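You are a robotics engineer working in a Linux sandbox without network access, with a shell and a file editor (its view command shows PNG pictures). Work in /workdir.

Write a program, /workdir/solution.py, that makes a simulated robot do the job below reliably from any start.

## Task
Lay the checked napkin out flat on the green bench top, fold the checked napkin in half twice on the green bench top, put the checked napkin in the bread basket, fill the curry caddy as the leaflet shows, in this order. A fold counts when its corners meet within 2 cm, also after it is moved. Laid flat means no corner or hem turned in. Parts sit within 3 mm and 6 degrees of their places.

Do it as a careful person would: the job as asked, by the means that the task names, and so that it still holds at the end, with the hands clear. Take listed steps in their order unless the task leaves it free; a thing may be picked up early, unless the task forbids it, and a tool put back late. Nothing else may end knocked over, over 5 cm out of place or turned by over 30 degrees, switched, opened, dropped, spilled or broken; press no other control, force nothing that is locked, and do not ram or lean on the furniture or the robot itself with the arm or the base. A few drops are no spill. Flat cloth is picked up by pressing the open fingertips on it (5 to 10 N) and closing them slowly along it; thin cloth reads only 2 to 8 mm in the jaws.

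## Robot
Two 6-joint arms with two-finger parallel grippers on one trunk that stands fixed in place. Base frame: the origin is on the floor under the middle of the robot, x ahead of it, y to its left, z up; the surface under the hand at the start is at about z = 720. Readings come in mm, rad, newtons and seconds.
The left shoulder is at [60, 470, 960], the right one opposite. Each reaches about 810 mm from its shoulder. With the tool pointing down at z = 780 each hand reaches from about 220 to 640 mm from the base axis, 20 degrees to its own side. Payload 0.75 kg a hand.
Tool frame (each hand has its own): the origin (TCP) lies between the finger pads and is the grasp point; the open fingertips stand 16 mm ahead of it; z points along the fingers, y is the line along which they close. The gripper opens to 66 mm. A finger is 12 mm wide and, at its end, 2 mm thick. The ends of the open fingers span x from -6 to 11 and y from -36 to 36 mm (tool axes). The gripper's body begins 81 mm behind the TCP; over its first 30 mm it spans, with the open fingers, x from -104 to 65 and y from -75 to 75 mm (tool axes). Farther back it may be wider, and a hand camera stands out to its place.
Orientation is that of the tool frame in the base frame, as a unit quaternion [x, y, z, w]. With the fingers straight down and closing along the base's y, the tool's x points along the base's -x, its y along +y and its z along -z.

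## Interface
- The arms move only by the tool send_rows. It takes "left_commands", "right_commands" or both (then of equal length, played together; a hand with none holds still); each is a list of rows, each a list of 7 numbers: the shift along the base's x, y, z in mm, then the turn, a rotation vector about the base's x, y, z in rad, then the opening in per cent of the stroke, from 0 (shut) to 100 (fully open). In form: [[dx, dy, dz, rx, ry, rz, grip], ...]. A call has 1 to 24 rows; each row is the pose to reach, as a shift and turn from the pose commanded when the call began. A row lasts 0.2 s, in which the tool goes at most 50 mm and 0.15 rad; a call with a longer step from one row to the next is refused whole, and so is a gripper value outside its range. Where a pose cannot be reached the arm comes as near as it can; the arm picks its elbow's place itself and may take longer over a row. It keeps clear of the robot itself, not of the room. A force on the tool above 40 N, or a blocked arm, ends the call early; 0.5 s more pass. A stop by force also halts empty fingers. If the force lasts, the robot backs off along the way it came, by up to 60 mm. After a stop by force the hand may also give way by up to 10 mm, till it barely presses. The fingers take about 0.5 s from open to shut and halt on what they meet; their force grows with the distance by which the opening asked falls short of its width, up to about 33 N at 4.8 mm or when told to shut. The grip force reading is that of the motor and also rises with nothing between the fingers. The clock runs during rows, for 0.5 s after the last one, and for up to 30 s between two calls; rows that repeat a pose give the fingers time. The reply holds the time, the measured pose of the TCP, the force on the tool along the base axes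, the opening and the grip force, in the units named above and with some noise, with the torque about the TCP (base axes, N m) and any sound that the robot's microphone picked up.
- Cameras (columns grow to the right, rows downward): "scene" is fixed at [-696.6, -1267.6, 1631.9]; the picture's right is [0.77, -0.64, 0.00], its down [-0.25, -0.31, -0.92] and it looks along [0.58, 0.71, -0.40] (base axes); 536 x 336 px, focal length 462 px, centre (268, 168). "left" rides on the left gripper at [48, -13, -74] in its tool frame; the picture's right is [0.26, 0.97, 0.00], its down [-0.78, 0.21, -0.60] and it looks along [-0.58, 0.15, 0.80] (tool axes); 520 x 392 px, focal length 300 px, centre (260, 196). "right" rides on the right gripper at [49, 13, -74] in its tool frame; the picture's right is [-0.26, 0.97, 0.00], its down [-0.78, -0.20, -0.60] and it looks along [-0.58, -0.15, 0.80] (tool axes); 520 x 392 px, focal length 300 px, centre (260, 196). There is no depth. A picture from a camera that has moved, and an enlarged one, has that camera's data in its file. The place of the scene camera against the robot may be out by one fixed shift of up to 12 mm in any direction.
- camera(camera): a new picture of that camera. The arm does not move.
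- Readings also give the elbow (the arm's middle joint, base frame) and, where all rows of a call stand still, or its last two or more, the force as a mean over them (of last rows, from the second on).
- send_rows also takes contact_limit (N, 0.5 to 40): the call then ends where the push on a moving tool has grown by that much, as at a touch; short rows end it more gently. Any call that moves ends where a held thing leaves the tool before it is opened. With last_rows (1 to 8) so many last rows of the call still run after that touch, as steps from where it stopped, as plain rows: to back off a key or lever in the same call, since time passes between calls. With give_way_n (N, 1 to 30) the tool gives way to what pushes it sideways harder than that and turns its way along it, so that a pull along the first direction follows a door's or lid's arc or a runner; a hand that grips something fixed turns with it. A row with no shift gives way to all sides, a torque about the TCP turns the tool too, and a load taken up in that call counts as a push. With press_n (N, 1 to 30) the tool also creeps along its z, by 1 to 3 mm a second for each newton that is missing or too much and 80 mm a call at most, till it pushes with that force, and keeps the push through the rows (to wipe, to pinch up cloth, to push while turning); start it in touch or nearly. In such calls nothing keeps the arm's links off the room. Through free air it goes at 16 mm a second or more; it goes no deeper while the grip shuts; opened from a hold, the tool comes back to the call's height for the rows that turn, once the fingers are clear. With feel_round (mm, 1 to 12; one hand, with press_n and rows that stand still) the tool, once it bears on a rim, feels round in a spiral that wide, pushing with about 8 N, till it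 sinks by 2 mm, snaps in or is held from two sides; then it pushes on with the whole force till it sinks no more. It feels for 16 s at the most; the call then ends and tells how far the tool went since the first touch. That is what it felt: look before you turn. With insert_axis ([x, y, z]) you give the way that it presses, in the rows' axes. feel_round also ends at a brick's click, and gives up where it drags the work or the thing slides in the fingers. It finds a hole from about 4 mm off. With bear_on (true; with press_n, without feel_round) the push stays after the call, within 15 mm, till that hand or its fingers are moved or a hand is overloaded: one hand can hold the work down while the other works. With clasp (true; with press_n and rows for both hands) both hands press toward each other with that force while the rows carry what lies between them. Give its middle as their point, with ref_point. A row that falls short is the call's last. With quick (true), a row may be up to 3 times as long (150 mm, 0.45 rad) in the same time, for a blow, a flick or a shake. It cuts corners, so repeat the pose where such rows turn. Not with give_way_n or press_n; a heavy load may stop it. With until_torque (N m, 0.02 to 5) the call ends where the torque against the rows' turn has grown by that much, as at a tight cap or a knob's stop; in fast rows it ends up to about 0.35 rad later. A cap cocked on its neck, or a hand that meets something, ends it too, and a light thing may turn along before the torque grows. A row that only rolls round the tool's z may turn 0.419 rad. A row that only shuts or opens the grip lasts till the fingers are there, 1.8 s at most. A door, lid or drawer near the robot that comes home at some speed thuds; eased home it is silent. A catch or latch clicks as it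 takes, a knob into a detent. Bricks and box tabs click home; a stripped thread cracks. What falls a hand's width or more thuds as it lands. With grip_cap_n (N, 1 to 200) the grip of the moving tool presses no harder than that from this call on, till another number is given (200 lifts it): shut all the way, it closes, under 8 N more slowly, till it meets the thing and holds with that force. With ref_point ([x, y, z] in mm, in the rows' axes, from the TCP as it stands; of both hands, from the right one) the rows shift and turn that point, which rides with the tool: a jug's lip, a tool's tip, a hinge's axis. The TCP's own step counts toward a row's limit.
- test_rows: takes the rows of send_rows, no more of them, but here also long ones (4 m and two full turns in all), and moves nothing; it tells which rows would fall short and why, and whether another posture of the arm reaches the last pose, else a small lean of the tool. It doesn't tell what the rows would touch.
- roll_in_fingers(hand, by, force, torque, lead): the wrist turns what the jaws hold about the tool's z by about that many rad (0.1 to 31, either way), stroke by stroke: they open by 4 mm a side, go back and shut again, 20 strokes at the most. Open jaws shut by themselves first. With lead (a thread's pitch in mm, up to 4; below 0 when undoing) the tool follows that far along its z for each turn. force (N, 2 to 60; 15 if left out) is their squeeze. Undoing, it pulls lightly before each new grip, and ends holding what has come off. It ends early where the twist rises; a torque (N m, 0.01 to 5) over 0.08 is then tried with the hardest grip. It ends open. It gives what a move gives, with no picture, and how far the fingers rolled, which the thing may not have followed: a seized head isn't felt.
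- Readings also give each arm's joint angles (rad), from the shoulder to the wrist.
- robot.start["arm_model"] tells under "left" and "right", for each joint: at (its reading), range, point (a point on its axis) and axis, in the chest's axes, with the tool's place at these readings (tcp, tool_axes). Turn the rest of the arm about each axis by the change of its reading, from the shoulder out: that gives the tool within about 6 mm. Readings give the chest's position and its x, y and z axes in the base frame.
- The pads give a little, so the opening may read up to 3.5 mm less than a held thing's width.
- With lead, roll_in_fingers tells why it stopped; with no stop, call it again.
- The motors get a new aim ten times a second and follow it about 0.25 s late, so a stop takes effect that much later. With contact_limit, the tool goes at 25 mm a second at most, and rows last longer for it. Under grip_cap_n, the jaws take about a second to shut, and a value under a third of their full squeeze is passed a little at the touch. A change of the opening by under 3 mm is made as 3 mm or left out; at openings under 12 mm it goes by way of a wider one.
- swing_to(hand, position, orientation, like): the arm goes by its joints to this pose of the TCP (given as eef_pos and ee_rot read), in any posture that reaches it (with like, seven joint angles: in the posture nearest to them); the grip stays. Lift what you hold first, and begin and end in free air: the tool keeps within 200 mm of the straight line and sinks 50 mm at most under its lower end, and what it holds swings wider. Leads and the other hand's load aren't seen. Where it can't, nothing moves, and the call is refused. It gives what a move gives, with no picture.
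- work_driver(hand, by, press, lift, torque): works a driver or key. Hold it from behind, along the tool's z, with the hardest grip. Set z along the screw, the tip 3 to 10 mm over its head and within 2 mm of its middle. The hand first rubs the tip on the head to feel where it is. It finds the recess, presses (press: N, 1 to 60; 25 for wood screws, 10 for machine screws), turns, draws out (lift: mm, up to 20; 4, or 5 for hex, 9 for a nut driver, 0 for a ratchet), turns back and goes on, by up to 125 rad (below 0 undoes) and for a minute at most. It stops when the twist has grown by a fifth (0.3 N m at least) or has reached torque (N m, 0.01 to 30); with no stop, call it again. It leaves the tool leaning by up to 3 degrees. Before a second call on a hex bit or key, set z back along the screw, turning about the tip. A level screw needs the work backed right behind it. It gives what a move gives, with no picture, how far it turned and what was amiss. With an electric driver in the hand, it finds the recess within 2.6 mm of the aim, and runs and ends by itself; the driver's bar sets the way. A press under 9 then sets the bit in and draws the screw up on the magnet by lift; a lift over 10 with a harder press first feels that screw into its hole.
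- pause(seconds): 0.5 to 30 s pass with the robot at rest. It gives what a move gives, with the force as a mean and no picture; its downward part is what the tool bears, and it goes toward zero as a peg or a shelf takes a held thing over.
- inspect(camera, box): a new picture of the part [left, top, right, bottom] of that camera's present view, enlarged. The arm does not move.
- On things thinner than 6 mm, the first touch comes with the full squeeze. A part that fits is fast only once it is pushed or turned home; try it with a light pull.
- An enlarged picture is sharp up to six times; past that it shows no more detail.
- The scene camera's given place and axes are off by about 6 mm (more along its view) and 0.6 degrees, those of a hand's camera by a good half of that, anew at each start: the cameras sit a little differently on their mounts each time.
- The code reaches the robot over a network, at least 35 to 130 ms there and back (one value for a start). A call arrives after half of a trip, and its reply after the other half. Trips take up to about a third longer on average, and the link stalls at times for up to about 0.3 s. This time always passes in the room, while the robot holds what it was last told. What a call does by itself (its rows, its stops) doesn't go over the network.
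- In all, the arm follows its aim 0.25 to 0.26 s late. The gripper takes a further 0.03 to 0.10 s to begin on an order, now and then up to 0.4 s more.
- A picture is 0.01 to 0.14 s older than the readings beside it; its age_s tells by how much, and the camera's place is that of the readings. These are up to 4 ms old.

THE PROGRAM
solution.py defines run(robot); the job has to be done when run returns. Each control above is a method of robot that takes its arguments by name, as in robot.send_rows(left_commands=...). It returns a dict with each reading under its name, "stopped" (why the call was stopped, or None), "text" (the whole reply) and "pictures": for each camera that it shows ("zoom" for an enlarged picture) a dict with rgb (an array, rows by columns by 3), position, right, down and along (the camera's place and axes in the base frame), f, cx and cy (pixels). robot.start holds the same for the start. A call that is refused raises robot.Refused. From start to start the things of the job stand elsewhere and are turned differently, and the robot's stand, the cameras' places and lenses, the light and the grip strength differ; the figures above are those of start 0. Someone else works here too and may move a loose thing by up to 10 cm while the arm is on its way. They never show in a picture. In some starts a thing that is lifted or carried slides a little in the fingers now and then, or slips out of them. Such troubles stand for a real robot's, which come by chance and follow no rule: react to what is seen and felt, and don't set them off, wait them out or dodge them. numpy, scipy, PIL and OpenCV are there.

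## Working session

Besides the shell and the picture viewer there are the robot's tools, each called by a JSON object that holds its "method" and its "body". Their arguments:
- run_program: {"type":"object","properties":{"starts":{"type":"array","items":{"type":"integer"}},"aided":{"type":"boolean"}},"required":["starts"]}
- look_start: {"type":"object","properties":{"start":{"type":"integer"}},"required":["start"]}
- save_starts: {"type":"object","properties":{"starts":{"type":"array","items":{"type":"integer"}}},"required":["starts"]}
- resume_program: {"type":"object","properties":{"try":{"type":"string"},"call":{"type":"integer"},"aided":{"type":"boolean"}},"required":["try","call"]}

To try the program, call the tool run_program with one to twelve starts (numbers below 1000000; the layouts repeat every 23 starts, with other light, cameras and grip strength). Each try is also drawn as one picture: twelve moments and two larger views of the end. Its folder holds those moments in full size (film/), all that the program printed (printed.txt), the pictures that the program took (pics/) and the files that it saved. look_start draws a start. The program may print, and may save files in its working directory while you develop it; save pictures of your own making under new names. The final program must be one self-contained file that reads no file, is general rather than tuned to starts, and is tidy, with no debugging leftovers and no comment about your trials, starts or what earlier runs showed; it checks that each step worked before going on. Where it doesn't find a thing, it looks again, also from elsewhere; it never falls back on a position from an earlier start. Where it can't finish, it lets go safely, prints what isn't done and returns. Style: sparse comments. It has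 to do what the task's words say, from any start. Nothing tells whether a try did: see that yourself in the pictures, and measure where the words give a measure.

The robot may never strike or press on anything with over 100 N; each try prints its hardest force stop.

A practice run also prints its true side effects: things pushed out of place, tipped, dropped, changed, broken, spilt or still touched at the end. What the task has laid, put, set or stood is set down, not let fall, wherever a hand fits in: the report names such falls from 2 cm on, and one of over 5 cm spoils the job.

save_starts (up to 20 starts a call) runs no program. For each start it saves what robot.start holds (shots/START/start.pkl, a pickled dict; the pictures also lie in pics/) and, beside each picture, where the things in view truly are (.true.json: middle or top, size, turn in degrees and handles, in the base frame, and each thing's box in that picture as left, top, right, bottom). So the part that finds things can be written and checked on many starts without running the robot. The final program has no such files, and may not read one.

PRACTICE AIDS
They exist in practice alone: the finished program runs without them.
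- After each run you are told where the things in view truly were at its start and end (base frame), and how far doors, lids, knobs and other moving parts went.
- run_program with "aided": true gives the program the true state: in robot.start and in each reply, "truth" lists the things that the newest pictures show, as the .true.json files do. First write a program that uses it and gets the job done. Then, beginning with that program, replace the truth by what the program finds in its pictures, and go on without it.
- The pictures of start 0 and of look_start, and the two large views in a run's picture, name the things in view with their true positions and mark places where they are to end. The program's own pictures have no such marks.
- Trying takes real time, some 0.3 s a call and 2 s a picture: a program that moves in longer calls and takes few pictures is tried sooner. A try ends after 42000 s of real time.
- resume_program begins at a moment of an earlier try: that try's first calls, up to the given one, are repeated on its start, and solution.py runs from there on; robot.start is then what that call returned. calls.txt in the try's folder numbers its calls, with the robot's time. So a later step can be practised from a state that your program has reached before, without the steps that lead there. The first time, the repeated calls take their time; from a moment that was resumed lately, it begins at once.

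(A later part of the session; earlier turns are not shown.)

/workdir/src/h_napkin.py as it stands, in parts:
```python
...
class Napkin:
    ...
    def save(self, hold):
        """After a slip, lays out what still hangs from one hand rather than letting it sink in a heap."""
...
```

View /workdir/runs/055_start107/film.png

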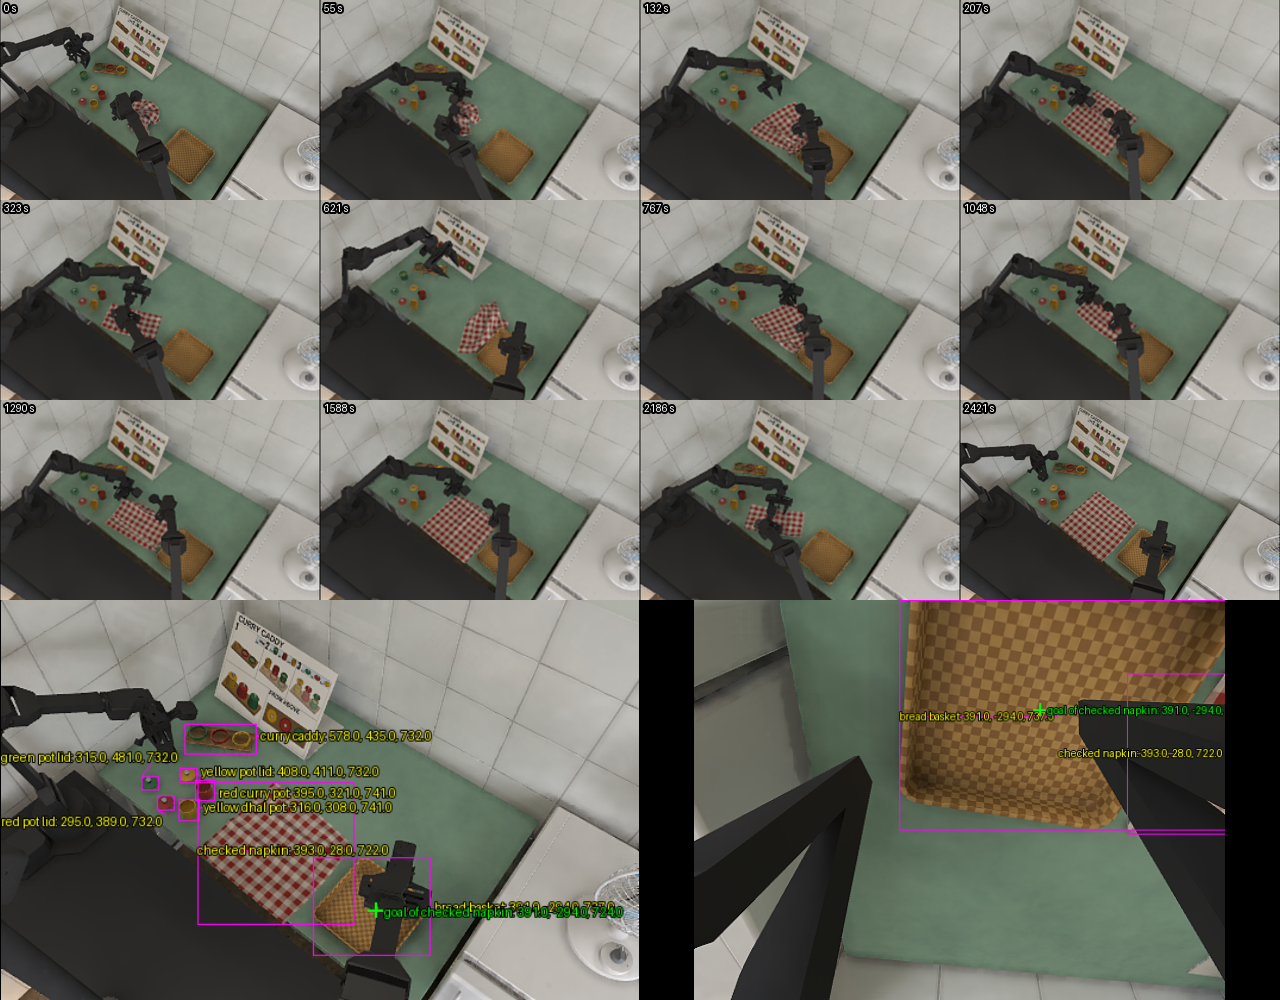

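View /workdir/runs/055_start102/film.png

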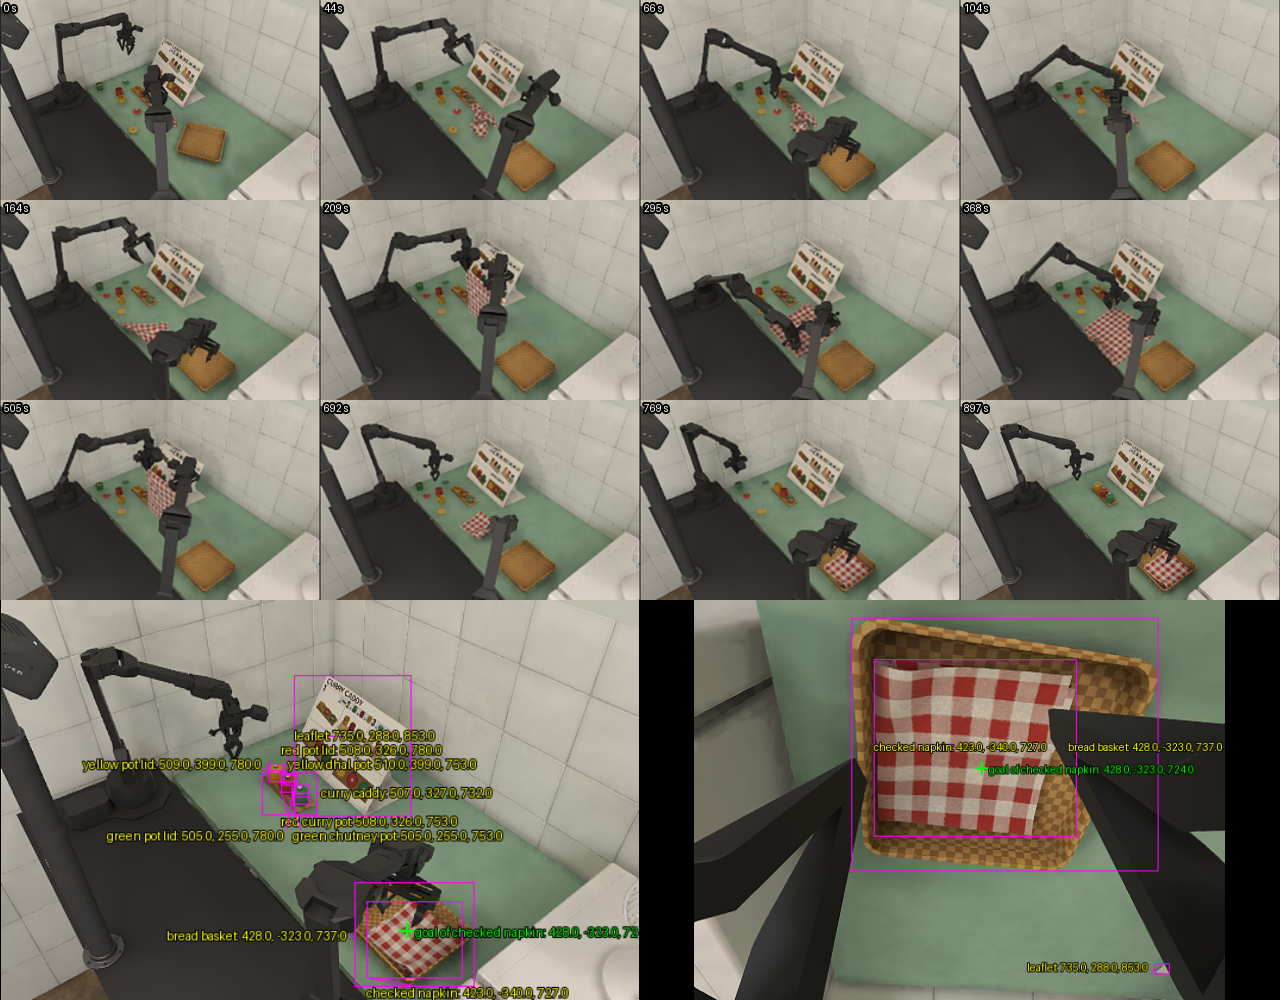

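```bash
cd /workdir; cat tools/dev.py | head -40; sed -n 1,200p src/b_view.py | head -150; grep -n "class Bench" -A45 src/d_bench.py; cat runs/055_start107/pics/026_zoom.json; sed -n 20,30p runs/055_start107/calls.txt
```

```text
import sys,pickle,glob,os,time,json
sys.path.insert(0,'/workdir/tools')
from mont import mont
for _f in sorted(glob.glob('/workdir/src/[a-z]_*.py')): exec(compile(open(_f).read(),_f,'exec'))
np.set_printoptions(precision=2,suppress=True,linewidth=200)
def truth_parts(truth):
    o={}
    for t in truth:
        n=t['name'].split()
        if n[-1] in('pot','lid'): o[n[-1],n[0]]=np.array(t['centre'][:2])
        if t['name']=='bread basket': o['basket']=np.r_[t['centre'][:2],math.radians(t['yaw'])]
        if n[-1]=='caddy':
            for k,c in enumerate(COLOURS): o['ring',c]=np.array(t['centre'][:2])+(k-1)*72*heading(math.radians(t['yaw']))
    return o
def bgr(p): return np.asarray(p['rgb'])[...,::-1].astype(np.uint8).copy()

def load(path):
    L=pickle.load(open(path,'rb'))
    for p in L:
        if 'jpg' in p: p['rgb']=cv2.imdecode(p.pop('jpg'),1)
    return L
def run_state(d):
    S=load(d+'/state.pkl'); arms={h:Arm(h) for h in HANDS}
    for h in HANDS: arms[h].x=S['x'][h]
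    b=Bench.__new__(Bench); b.__dict__=S['bench']; return arms,b
def looks(d):
    """(Cloth, napkin truth, zoom pic, views) of every Napkin.look picture pair"""
    arms,b=run_state(d); L=load(d+'/log.pkl'); out=[]
    for p,q in zip(L,L[1:]):
        if p['cam']=='left' and p['tag'].endswith('look') and p['f']<310 and q['f']>310 and q['cam']=='left':
            w=View(arms['left'],p); z=View(arms['left'],q,w.tint); T=[t for t in q['truth'] or [] if 'own_corners' in t]
            out.append((Cloth([z,w],b),T[0] if T else None,q,[z,w]))
    return out


# ---------------------------------------------------------------- calibration

def nominal_mount(h):
    s = SIDE[h]
    right = unit(vec(-0.2558 * s, 0.9667, 0))
    along = vec(-0.5769, -0.1526 * s, 0.8025)
    along = unit(along - (along @ right) * right)
    return vec(48.5, 12.8 * s, -73.5), np.column_stack([right, np.cross(along, right), along])


class Arm:
    """How one arm and its camera truly lie against the motors' readings."""
    # joint zeros, give under weight, camera shift, camera turn
    SPREAD = vec(.012, .012, .015, .04, .04, .05, .001, .0015, .015, .015, 2.5, 2.5, 2.5, .008, .008, .008)

    def __init__(self, h):
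        self.h = h
        self.x = np.zeros(16)
        self.mount = nominal_mount(h)

    def true(self, q, load=None):
        load = weight_torques(self.h, q) if load is None else load
        c = chain(self.h, q + self.x[:6] + np.r_[0, self.x[6:10], 0] * load)
        return c[2], c[5]

    def lens(self):
        return self.mount[0] + self.x[10:13], self.mount[1] @ rot(self.x[13:])

    def reading_for(self, tip, r):
        """The joint readings at which the fingertips truly stand at this pose."""
        q = joints_at(self.h, tip, r)
        return q - self.x[:6] - np.r_[0, self.x[6:10], 0] * weight_torques(self.h, q)


# ---------------------------------------------------------------- pictures

def sample(img, uv, outside=0.0):
    uv = np.asarray(uv, np.float32)
    flat = uv.reshape(-1, 1, 2) if uv.ndim != 3 else uv
    out = cv2.remap(img.astype(np.float32), flat, None, cv2.INTER_LINEAR, borderValue=(outside,) * 4)
    return out.reshape(uv.shape[:-1] + img.shape[2:])


class View:
    """A hand camera's picture, with its colours taken against the bench's."""

    def __init__(self, arm, pic, tint=None):
        self.arm = arm
        self.f, self.c = pic["f"], vec(pic["cx"], pic["cy"])
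        r = np.column_stack([pic["right"], pic["down"], pic["along"]]) @ arm.mount[1].T
        self.q = ik(arm.h, np.asarray(pic["position"], float) - r @ arm.mount[0], r)
        self.load = weight_torques(arm.h, self.q)
        self.rgb = cv2.GaussianBlur(np.asarray(pic["rgb"], np.float32), (0, 0), 0.7)
        log = np.log(self.rgb + 8)
        a, b = log[..., 0] - log[..., 1], log[..., 2] - log[..., 1]
        green = (a < -0.03) & (a > -0.35) & (b < -0.05) & (b > -0.35) & (self.rgb[..., 1] > 45)
        if tint is not None:
            green &= np.hypot(a - tint[0], b - tint[1]) < 0.09
        if green.sum() > 3000 or tint is None:
            tint = [float(np.median(v[green])) if green.any() else v0
                    for v, v0 in ((a, -0.15), (b, -0.18), (self.rgb[..., 1], 110.0))]
        self.tint = tint
        self.a, self.b = a - tint[0], b - tint[1]
        self.light = self.rgb[..., 1] / tint[2]
        dark = (self.rgb.max(2) < 0.6 * tint[2]) & (abs(self.a - 0.17) < 0.13) & (self.b > 0.02)
        dark = cv2.morphologyEx(dark.astype(np.uint8), cv2.MORPH_OPEN, np.ones((5, 5), np.uint8))
        count, label, stats, _ = cv2.connectedComponentsWithStats(dark)
        self.dark = ((stats[:, 4] > 1200) & (np.arange(count) > 0))[label]
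        self.free = 1.0 - cv2.dilate(self.dark.astype(np.float32), np.ones((7, 7), np.uint8))
        self.place()

    def place(self):
        (p, r), (shift, turn) = self.arm.true(self.q, self.load), self.arm.lens()
        self.p, self.r = p + r @ shift, r @ turn

    def project(self, points):
        c = (np.asarray(points, float) - self.p) @ self.r
        return np.where(c[..., 2:] > 5, c[..., :2] / np.maximum(c[..., 2:], 5) * self.f + self.c, -1e4)

    def rays(self, uv):
        n = (np.asarray(uv, float) - self.c) / self.f
        return np.concatenate([n, np.ones_like(n[..., :1])], -1) @ self.r.T

    def onto(self, uv, height=0.0):
        d = self.rays(uv)
        return (self.p + d * (BENCH + height - self.p[2]) / np.minimum(d[..., 2:], -0.02))[..., :2]

    def pixels(self, xy, height=0.0):
        xy = np.asarray(xy, float)
        return self.project(np.concatenate([xy, np.full_like(xy[..., :1], BENCH + height)], -1))

    def mask(self, kind):
        a, b = self.a, self.b
        if kind == "bench":
            return (np.hypot(a - 0.01, b) < 0.1) & ~self.dark
        if kind == "red":
            return (a > 0.6) & (b > -0.6)
        if kind == "yellow":
            return (b < -0.48) & (a > 0.22) & (a < 0.65)
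        if kind == "green":
            return (a < -0.1) | ((b < -0.18) & (a < 0.16))
        if kind == "wood":
            return (abs(a - 0.42) < 0.16) & (b < -0.12) & (b > -0.55)
        if kind == "grey":
            return (abs(a - 0.2) < 0.12) & (b > 0.0) & ~self.dark
        return (a > 0.15) & (b > -0.07) & ~self.dark

    def vivid(self, colour):
        """How bright and pure a part's colour is, with the bench near zero."""
        red, green, blue = np.moveaxis(self.rgb * np.exp([-self.tint[0], 0, -self.tint[1]]) / self.tint[2], 2, 0)
        return {"red": red - green, "yellow": green - blue, "green": green - red}[colour]


# ---------------------------------------------------------------- pots, lids and rings

COLOURS = ("yellow", "red", "green")
# radius and height of the circle that is measured
ROUND = {"lid": (25.0, 8.5), "ring": (26.8, 24.0), "pot": (22.3, 42.0)}
SEATED = {"ring": 24.0, "pot": 54.0, "lid": 56.5}
POT_RADIUS = 24.0
TURN = np.array([heading(a) for a in np.linspace(0, 2 * math.pi, 48, endpoint=False)])


def fit_circle(points, centre, radius, slack=1.0):
    x = np.r_[centre, radius]
    for _ in range(8):
        d = points - x[:2]
        dist = np.linalg.norm(d, axis=1)
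        miss = dist - x[2]
        w = 1 / (1 + (miss / slack) ** 2)
        jac = np.c_[d / dist[:, None], np.ones(len(d))]
        hold = np.diag([1e-3, 1e-3, 0.3])
        x += np.linalg.solve(jac.T @ (jac * w[:, None]) + hold, jac.T @ (w * miss) + hold @ vec(0, 0, radius - x[2]))
    return x[:2], x[2], abs(np.linalg.norm(points - x[:2], axis=1) - x[2])


def fit_round(view, kind, colour, xy, height=None, reach=7.0):
    """Centre, radius and share of the outline found, for a rim or a lid near xy."""
    radius = ROUND[kind][0]
    height = ROUND[kind][1] if height is None else height
    vivid = view.vivid(colour)
    grain = max(0.5, norm(above(xy, height) - view.p) / view.f)
    half = max(2.0, 1.6 * grain)

    def response(centres, radii):
        def ring(r):
            uv = view.pixels(centres[:, None] + TURN[None] * np.reshape(r, (-1, 1, 1)), height)
            return sample(vivid, uv), sample(view.free, uv) > 0.99
43:class Bench:
44-    """The bench top as a map, with the places of the things on it."""
45-
46-    def __init__(self, views, parts, basket):
47-        self.parts, self.basket = parts, basket
48-        free = np.zeros(MAP.shape[:2], bool)
49-        for v in views:
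50-            uv = v.pixels(MAP)
51-            seen = (sample(v.free, uv) > 0.99) & (np.linalg.norm(MAP - v.p[:2], axis=2) < 1.3 * (v.p[2] - BENCH))
52-            free |= seen & (sample(v.mask("bench"), uv) > 0.9)
53-        top = filled_hull(largest(opened(free, 5)))
54-        self.front = float(np.median(MAP[top.argmax(0), 0, 0][top.any(0)])) + 8
55-        self.to_wall = distance_to(~top[len(top) // 2][None].repeat(len(top), 0))
56-        self.right_end = float(MAP[0, (self.to_wall[0] > 0).argmax(), 1])
57-        known = self.to_parts(MAP) < 12
58-        known |= self.to_caddy(MAP) < 12
59-        known |= box_distance(MAP, basket, BASKET / 2) < 15
60-        holes = opened(top & ~free & ~known, 7)
61-        # the leaflet is the large thing at the back
62-        back = largest(holes, MAP[..., 0] > 700)
63-        self.to_leaflet = distance_to(filled_hull(back & (MAP[..., 0] > 560)))
64-        self.work = self.work_place()
65-        self.cloth = None
66-
67-    def note(self, view):
68-        """Takes over the places of the pots and lids in a picture, and tells which they are."""
69-        found = {}
70-        for key, (xy, _) in find_parts(view).items():
71-            raised = view.onto(view.pixels(xy, ROUND[key[0]][1]), SEATED[key[0]])
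72-            if key in LOOSE and on_map(self.to_leaflet, xy) > 0:
73-                found[key] = raised if self.to_caddy(raised) < -8 else xy
74-        self.parts.update(found)
75-        return found
76-
77-    def stray(self, view, colour):
78-        """The middle of a patch of a pot's size and colour that is neither the lid nor in the caddy, or None."""
79-        for outline in outlines(view, colour):
80-            pts = view.onto(outline, POT_RADIUS)
81-            xy = (pts.min(0) + pts.max(0)) / 2
82-            if (1500 < cv2.contourArea(pts.astype(np.float32)) < 4200 and norm(xy - self.parts.get(("lid", colour), 0)) > 25
83-                    and min(self.to_caddy(xy), on_map(self.to_leaflet, xy), on_map(self.to_wall, xy)) > 5
84-                    and box_distance(xy, self.basket, BASKET / 2) > 10 and xy[0] > self.front):
85-                return xy
86-        return None
87-
88-    def note_caddy(self, view):
{"position": [383.1, 48.1, 1274.9], "right": [-0.972, -0.2322, -0.0356], "down": [-0.2313, 0.9725, -0.0258], "along": [0.0406, -0.0168, -0.9991], "f": 459.2, "cx": 290.6, "cy": 200.6, "age_s": 0.021}20 12.6 s camera
21 24.4 s send_rows
22 24.4 s camera
23 24.9 s inspect
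24 27.1 s send_rows
25 27.1 s camera
26 29.8 s send_rows
27 32.0 s send_rows
28 33.2 s send_rows
29 34.4 s send_rows
30 36.2 s send_rows
```

```bash
cd /workdir; mkdir -p view; python3 - <<'E'
import glob,re
from PIL import Image,ImageDraw
for s in (103,107,108,118,122):
    d=f'runs/055_start{s}'
    t={int(l.split()[0]):float(l.split()[1]) for l in open(d+'/calls.txt') if l.split()[0].isdigit()}
    fs=sorted(glob.glob(d+'/pics/*_zoom.png'),key=lambda f:int(f.split('/')[-1].split('_')[0]))
    W,H=160,120; n=len(fs); cols=10
    im=Image.new('RGB',(W*cols,H*((n+cols-1)//cols)))
    for k,f in enumerate(fs):
        a=Image.open(f).convert('RGB').resize((W,H),Image.LANCZOS); ImageDraw.Draw(a).text((2,2),f.split('/')[-1].split('_')[0],fill=(255,255,0))
        im.paste(a,(W*(k%cols),H*(k//cols)))
    im.save(f'view/z{s}.png'); print(s,n)
E
```

```text
103 62
107 66
108 66
118 81
122 76
```

```bash
cd /workdir; cat src/z_main.py; sed -n 1,42p src/d_bench.py; grep -n "^def survey" -A60 src/*.py | cut -d- -f3- | head -90; grep -n "def look" -A25 src/c_rig.py; grep -n "def __init__" -A22 src/c_rig.py
```

```text
# ---------------------------------------------------------------- the job

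# fingertips and attitude of each hand for the first look round
SURVEY = ((((300, 450, 1085), 0, -0.35), ((300, -220, 1085), 0.5, -0.15)),
          (((400, 480, 1005), 0.9, -0.3), ((335, 25, 1065), 1.2, 0.45)),
          (((300, 330, 1045), -0.5, -0.25), ((280, -40, 965), 0.6, 0.1)),
          (((280, 440, 1135), -0.2, -0.2), ((276, -138, 1195), 1.73, 0.2, 0.06)),
          (((275, 190, 1190), -0.09, 0.31, -1.93), ((350, -300, 1085), 0.9, -0.3)),
          (((388, 75, 1230), 1.24, 0.92, -1.62), ((330, -330, 985), 0.2, -0.3)))


def survey(rig):
    """Looks over the bench with both hands and fits the arms to the pictures."""
    views = [rig.look(h) for h in HANDS]
    for shift in ((0, 0, 0), (30, 50, -40), (20, -50, -60)):
        for stop in SURVEY:
            rig.swing({h: (vec(*s[0]) + shift, tool(*s[1:]), STROKE) for h, s in zip(HANDS, stop)})
            views += [rig.look(h) for h in HANDS]
        parts, basket = calibrate(rig.arms, views)
        if basket is not None and all(("ring", c) in parts for c in COLOURS):
            return Bench(views, parts, basket)
    raise Failed("the basket or the caddy was not found")


STEPS = ("laying the napkin flat", "the first fold", "the second fold", "putting the napkin in the basket", "filling the caddy")


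def run(robot):
    rig, napkin = Rig(robot), None
    try:
        bench = survey(rig)
        parts = Parts(rig, bench)
        napkin = Napkin(rig, bench, parts, Basket(rig, bench))
        napkin.put_away()
        rig.home(["right"])
        parts.fill_caddy()
        print("The job is done.")
    except Exception as trouble:
        print("Stopped: %s. Not done: %s." % (trouble, ", ".join(STEPS[napkin.steps_done if napkin else 0:])))
        with contextlib.suppress(robot.Refused):
            rig.let_go()
    with contextlib.suppress(robot.Refused):
        rig.home()


# ---------------------------------------------------------------- the bench and what stands on it

CELL = 4.0
MAP = np.dstack(np.meshgrid(np.arange(120, 820, CELL), np.arange(-640, 820, CELL), indexing="ij"))
LOOSE = [(kind, colour) for kind in ("pot", "lid") for colour in COLOURS]
CADDY_HALF = (110.0, 38.0)
NAPKIN = 330.0
# where both hands can work close together: the middle of the napkin folded once, and the second fold
HALF_PLACE, QUARTER_PLACE = vec(390, 55, 0.45), vec(420, 35, -0.6)


def disc(cells):
    return cv2.getStructuringElement(cv2.MORPH_ELLIPSE, (cells, cells))


def opened(mask, cells):
    return cv2.morphologyEx(mask.astype(np.uint8), cv2.MORPH_OPEN, disc(cells)) > 0


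def largest(mask, weight=None):
    count, label = cv2.connectedComponents(mask.astype(np.uint8), connectivity=4)
    size = np.bincount(label.ravel(), (mask if weight is None else mask & weight).ravel(), count)
    return (label == size.argmax()) & mask


def filled_hull(mask):
    out = np.zeros(mask.shape, np.uint8)
    if mask.any():
        cv2.fillConvexPoly(out, cv2.convexHull(np.argwhere(mask)[:, ::-1].astype(np.int32)), 1)
    return out > 0


def distance_to(mask):
    return CELL * (ndimage.distance_transform_edt(~mask) - ndimage.distance_transform_edt(mask))


def on_map(field, xy):
    return sample(field, (np.asarray(xy)[..., 1::-1] - MAP[0, 0, ::-1]) / CELL, 999.0)


src/z_main.py:14:def survey(rig):
    """Looks over the bench with both hands and fits the arms to the pictures."""
    views = [rig.look(h) for h in HANDS]
    for shift in ((0, 0, 0), (30, 50, -40), (20, -50, -60)):
        for stop in SURVEY:
            rig.swing({h: (vec(*s[0]) + shift, tool(*s[1:]), STROKE) for h, s in zip(HANDS, stop)})
            views += [rig.look(h) for h in HANDS]
        parts, basket = calibrate(rig.arms, views)
        if basket is not None and all(("ring", c) in parts for c in COLOURS):
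            return Bench(views, parts, basket)
    raise Failed("the basket or the caddy was not found")


STEPS = ("laying the napkin flat", "the first fold", "the second fold", "putting the napkin in the basket", "filling the caddy")


def run(robot):
    rig, napkin = Rig(robot), None
    try:
        bench = survey(rig)
        parts = Parts(rig, bench)
        napkin = Napkin(rig, bench, parts, Basket(rig, bench))
        napkin.put_away()
        rig.home(["right"])
        parts.fill_caddy()
        print("The job is done.")
    except Exception as trouble:
        print("Stopped: %s. Not done: %s." % (trouble, ", ".join(STEPS[napkin.steps_done if napkin else 0:])))
        with contextlib.suppress(robot.Refused):
            rig.let_go()
    with contextlib.suppress(robot.Refused):
        rig.home()
43:    def look(self, h, box=None):
44-        reply = self.robot.camera(camera=h) if box is None else self.robot.inspect(camera=h, box=box)
45-        view = View(self.arms[h], next(iter(reply["pictures"].values())), self.tint[h])
46-        if box is None:
47-            self.tint[h] = view.tint
48-        return view
49-
50-    def send(self, rows, **options):
51-        self.read = self.robot.send_rows(**{h + "_commands": r for h, r in rows.items()}, **options)
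52-        for h, r in rows.items():
53-            self.grip[h] = r[-1][6] * STROKE / 100
54-        return not self.read["stopped"] and "out of reach" not in self.read["text"]
55-
56-    def set_grip(self, openings, rows=1, **options):
57-        """Opens or shuts the hands in place, evenly over so many rows."""
58-        return self.send({h: [[0.0] * 6 + [float(g)] for g in np.linspace(self.grip[h], to, rows + 1)[1:] * 100 / STROKE]
59-                          for h, to in openings.items()}, **options)
60-
61-    def nudge(self, steps):
62-        self.send({h: [[*step, self.grip[h] * 100 / STROKE]] for h, step in steps.items()})
63-
64-    def follow(self, paths, **options):
65-        """Plays a list of (tip, rotation, opening) for each hand, one a row."""
66-        pace = 3.0 if options.get("quick") else 1.0
67-        while any(paths.values()):
68-            # a call's rows are turns from its first pose, so they must stay under half a turn
17:    def __init__(self, robot):
18-        self.robot = robot
19-        self.read = robot.start
20-        self.arms = {h: Arm(h) for h in HANDS}
21-        self.grip = {h: self.opening(h) for h in HANDS}
22-        self.way = {h: np.zeros(6) for h in HANDS}
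23-        self.braced = {h: np.zeros(6) for h in HANDS}
24-        self.tint = {h: None for h in HANDS}
25-
26-    def joints(self, h):
27-        r = Rotation.from_quat(self.read[h + "_ee_rot"]).as_matrix()
28-        return ik(h, np.asarray(self.read[h + "_eef_pos"], float), r)
29-
30-    def pose(self, h):
31-        p, r = self.arms[h].true(self.joints(h))
32-        return p + TIP * r[:, 2], r
33-
34-    def opening(self, h):
35-        return self.read[h + "_opening"]
36-
37-    def moment(self, h):
38-        return np.asarray(self.read[h + "_moment"], float)
39-
```

View /workdir/view/z107.png

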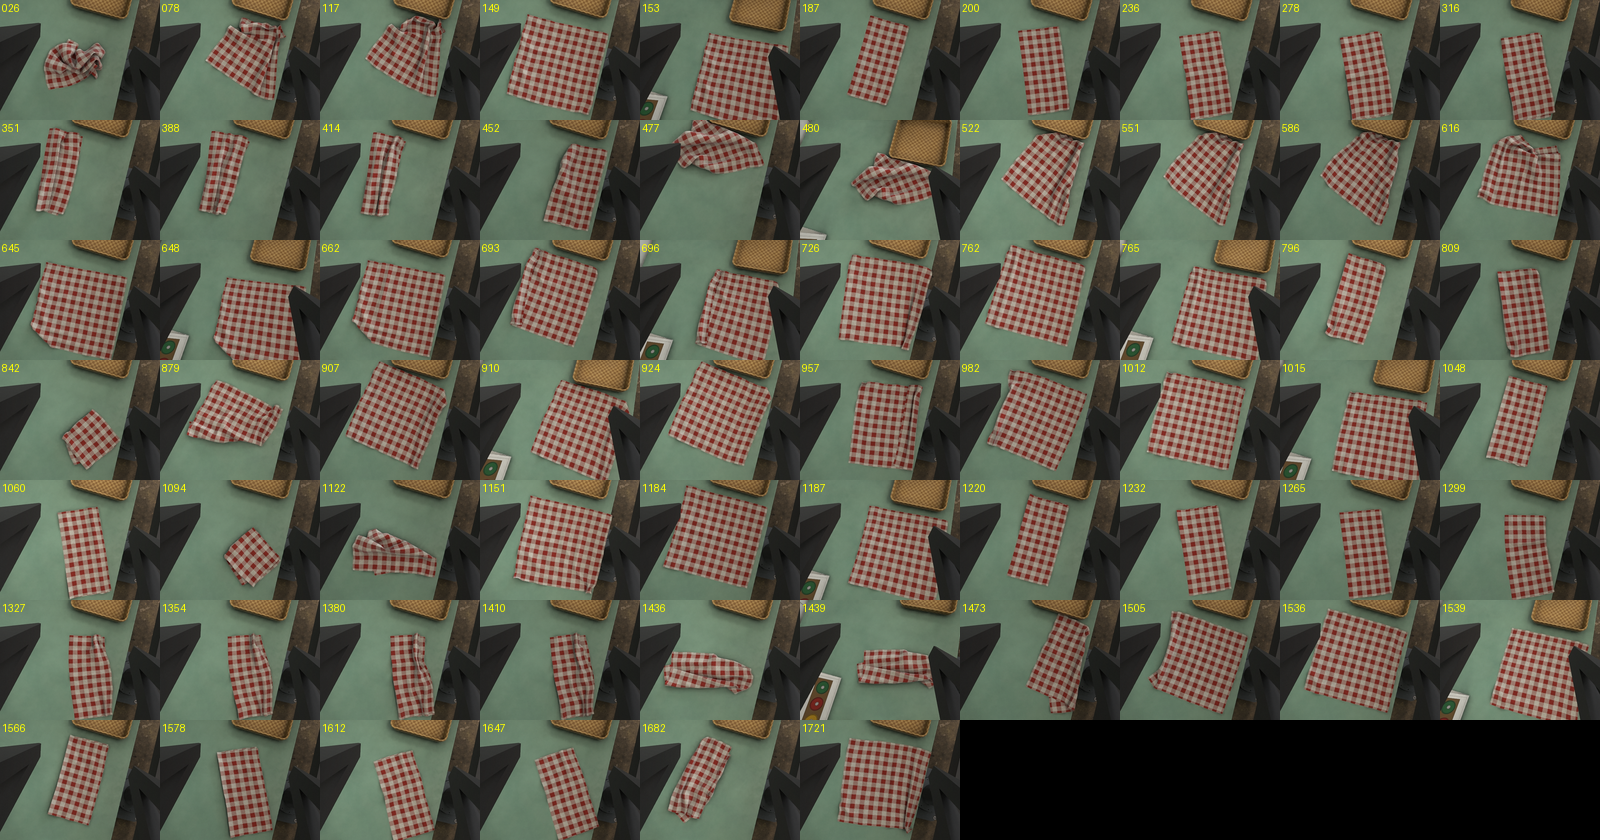

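View /workdir/view/z103.png

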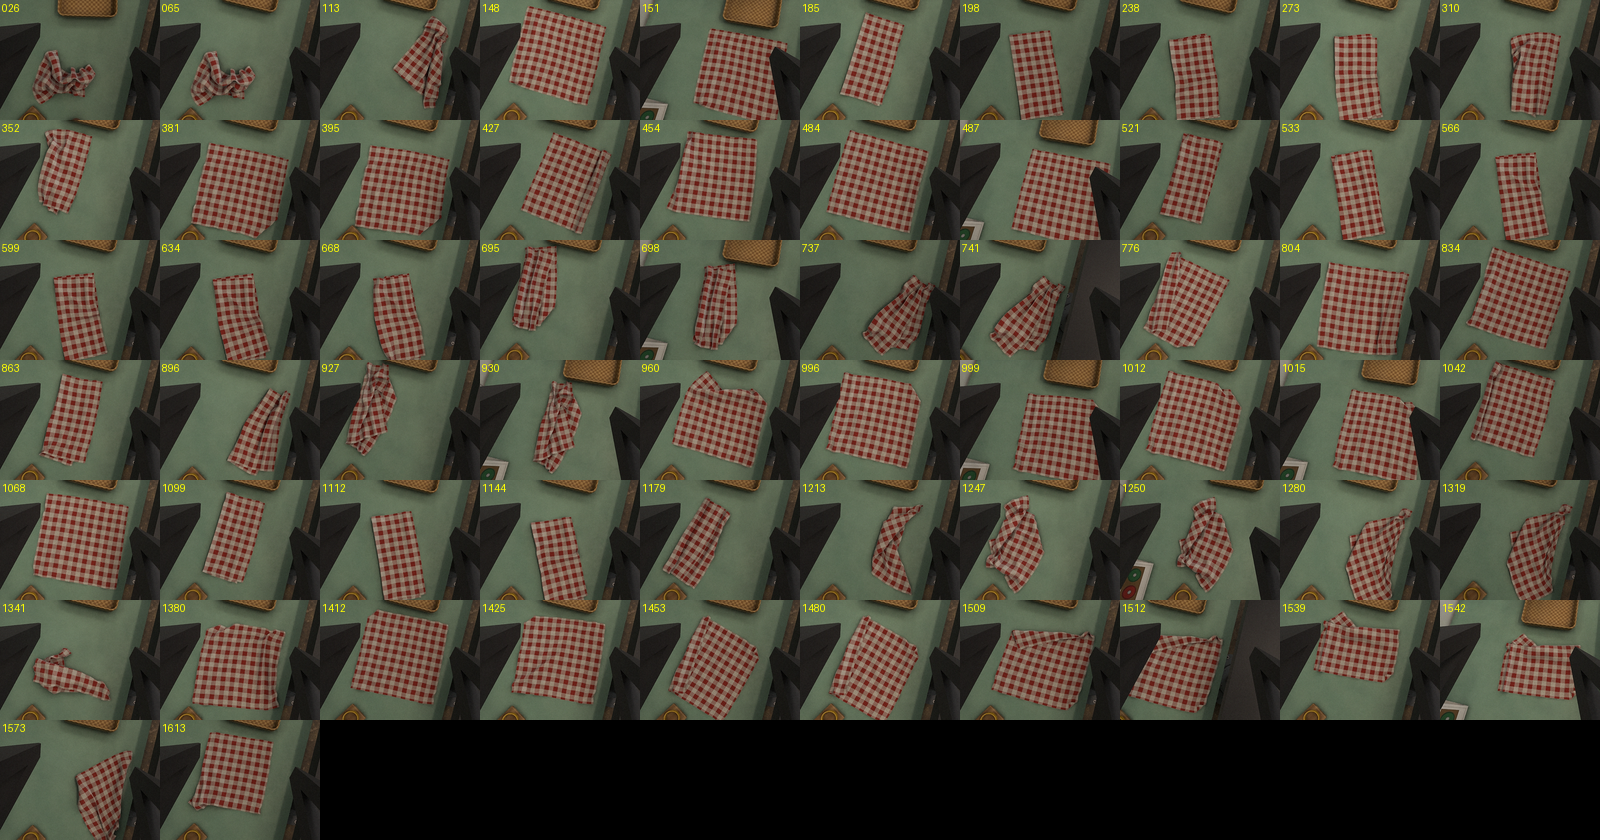

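View /workdir/view/z122.png

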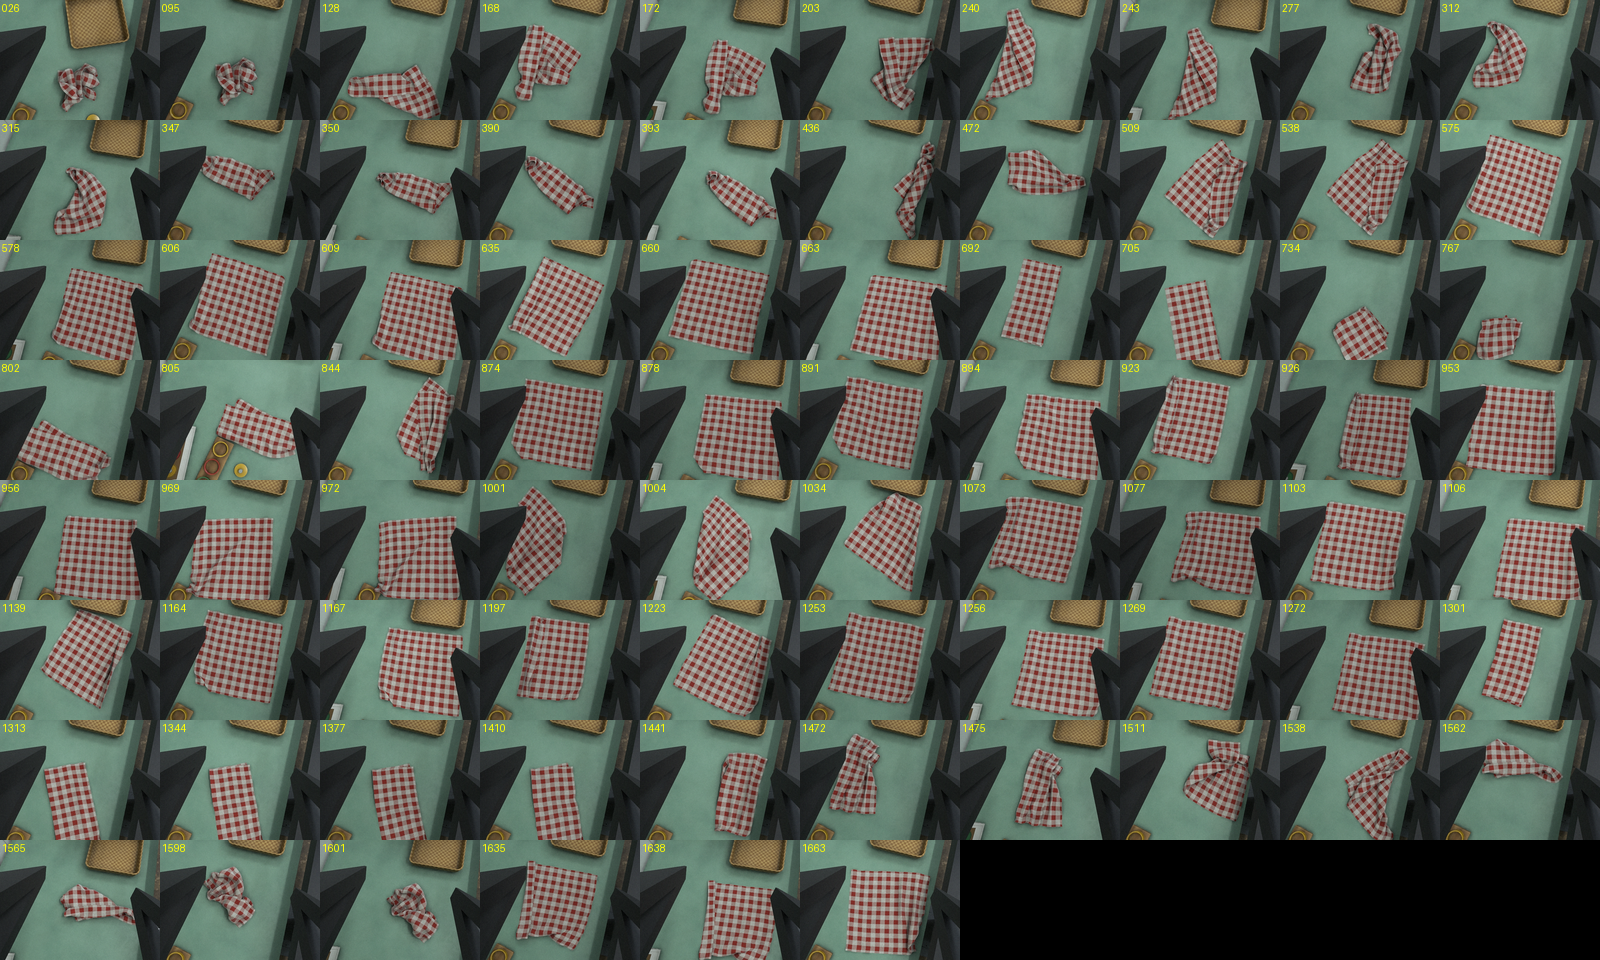

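```bash
cd /workdir; ls runs | cut -d_ -f1 | uniq | tail -12 | tr '\n' ' '; echo; for r in 053 052 051 050; do echo "## $r"; python3 tools/seq.py $r 2>/dev/null | python3 -c "
import sys,re
for l in sys.stdin:
    t=l.split(); print(t[0],' '.join(x for x in re.findall(r'<[^>]*>|D\d+|[A-Z_]{4}@\d+!?|SLIP',l)))"; done; grep -h "^MID" runs/053_start*/log.txt | head -5; grep -h "^QUAD" runs/053_start*/log.txt | head -5
```

```text
044 045 046 047 048 049 050 051 052 053 054 055 
## 053
start23 SLIP SLIP <1.9 1.9> FIRS@345 SECO@361 <2.7 2.3> D16 SECO@405 STOW@434 STOW@453 STOW@476! IS_S@478!
start24 SLIP SLIP SLIP
start25 <1.9 1.9> FIRS@280 SECO@296 <2.9 2.2> D27 SECO@342 STOW@372 STOW@395! IS_S@398!
start27 <2.0 2.0> FIRS@277 SECO@294 <4.5 2.2> D22 SECO@350 STOW@368 STOW@388 STOW@412! IS_S@415!
start28 <1.9 1.8> FIRS@276 SECO@293 <2.3 2.0> SECO@346 <2.3 2.1> SECO@396 <2.3 2.0> SECO@450 <2.3 2.2> D24 SECO@503 STOW@521 STOW@546! IS_S@548!
start29 <2.0 2.0> FIRS@372 SECO@388 <2.2 3.0> SECO@427 <2.5 3.5> SECO@468 <2.5 2.8> D20 SECO@510 STOW@541 STOW@565! IS_S@567!
start31 <1.8 1.9> FIRS@357 SECO@373 <2.6 2.2> D10 SECO@414 STOW@431 STOW@455! IS_S@456!
start32 <2.0 2.0> FIRS@303 SECO@320 <9.8 2.0> SECO@371 SLIP
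start35 <2.0 1.8> FIRS@544 SECO@560 <2.0 1.7> SECO@608 <2.0 2.1> SECO@653 <1.8 1.7> SECO@699 <2.3 2.3> D22 SECO@743 STOW@774 STOW@793 STOW@816! IS_S@832
start36 SLIP SLIP SLIP
start41 SLIP <1.8 1.8> FIRS@499 SECO@516 <2.4 2.0> SECO@578 <2.4 2.6> D19 SECO@618 STOW@649 STOW@672! IS_S@690!
start44 SLIP SLIP <1.8 1.8> FIRS@562 SECO@578 <2.2 3.2> SECO@630
## 052
start10 <1.9 1.9> FIRS@268 SECO@285 <2.5 2.5> D25 SECO@324 <1.8 1.9> FIRS@666 SLIP SLIP
start11 <1.9 1.9> FIRS@260 SECO@278 <2.8 3.6> SECO@328 <2.8 3.0> SECO@389 SLIP <1.8 1.9> FIRS@708 SECO@725 <2.4 2.2> D40 SECO@765 STOW@784 STOW@809! IS_S@811
start14 <1.7 1.7> FIRS@221 SECO@237 <2.3 2.9> SECO@287 SLIP SLIP SLIP <1.7 1.7> FIRS@638 SECO@654 <2.3 2.3> D39 SECO@695 SLIP
start15 SLIP <1.8 1.8> FIRS@401 SECO@418 <2.0 3.2> SECO@481 <2.5 2.7> D31 SECO@528
start16 SLIP SLIP <1.8 1.4> FIRS@599 SECO@616 <10.1 2.9> SECO@659 <9.7 4.3> SECO@712
start17 SLIP SLIP
start19 SLIP SLIP <1.8 1.9> FIRS@665 SECO@682 <2.4 2.4> D27 SECO@722
start2 <1.8 1.8> FIRS@343 SECO@359 <3.9 2.4> SECO@399 <2.7 2.7> D17 SECO@433 STOW@463 STOW@486! IS_S@488 SLIP
start20 SLIP
start22 SLIP <1.8 1.8> FIRS@309 SECO@326 <3.9 2.3> SECO@374 <3.9 2.8> SECO@424 <3.9 3.5> SECO@471 <2.5 5.5> SECO@522 SLIP SLIP
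start3 SLIP <1.9 1.9> FIRS@555 SECO@571 <2.3 2.7> D5 SECO@607 STOW@624 STOW@648! IS_S@651
start7 <1.8 1.8> FIRS@367 SECO@384 <4.8 1.6> SECO@439 <1.9 2.9> SECO@497 <3.8 11.1> SECO@541
## 051
start15 <12. 10.>
## 050
start15 <41. 46.>
MID flat jaws 1.9 1.9 mv [-18. -20.  14.  17.] #247
MID half jaws 2.7 2.3 mv [-16.  23.  22. -14.] #299
MID flat jaws 1.9 1.9 mv [-19. -18.  16.  11.] #198
MID half jaws 2.9 2.2 mv [-11.  26.  27. -11.] #247
MID flat jaws 2.0 2.0 mv [ 15. -19. -19.  18.] #184
QUAD hang       len [-12   1  20  -9] lat [-2  0 -5  7] z [46 46 46 50] D 32 #303
QUAD fling      len [ 1  1  6 -8] lat [-3  0 -2  5] z [1 2 4 1] D 16 #309
QUAD scooped    len [ 1  1  6 -8] lat [-2  0 -2  5] z [1 2 3 1] D 16 #357
QUAD hang       len [ -8   7  33 -33] lat [ -1  -3 -10  14] z [49 41 50 51] D 70 #251
QUAD fling      len [  4   9   4 -17] lat [ 9  1 -3 -7] z [1 1 9 1] D 27 #257
```

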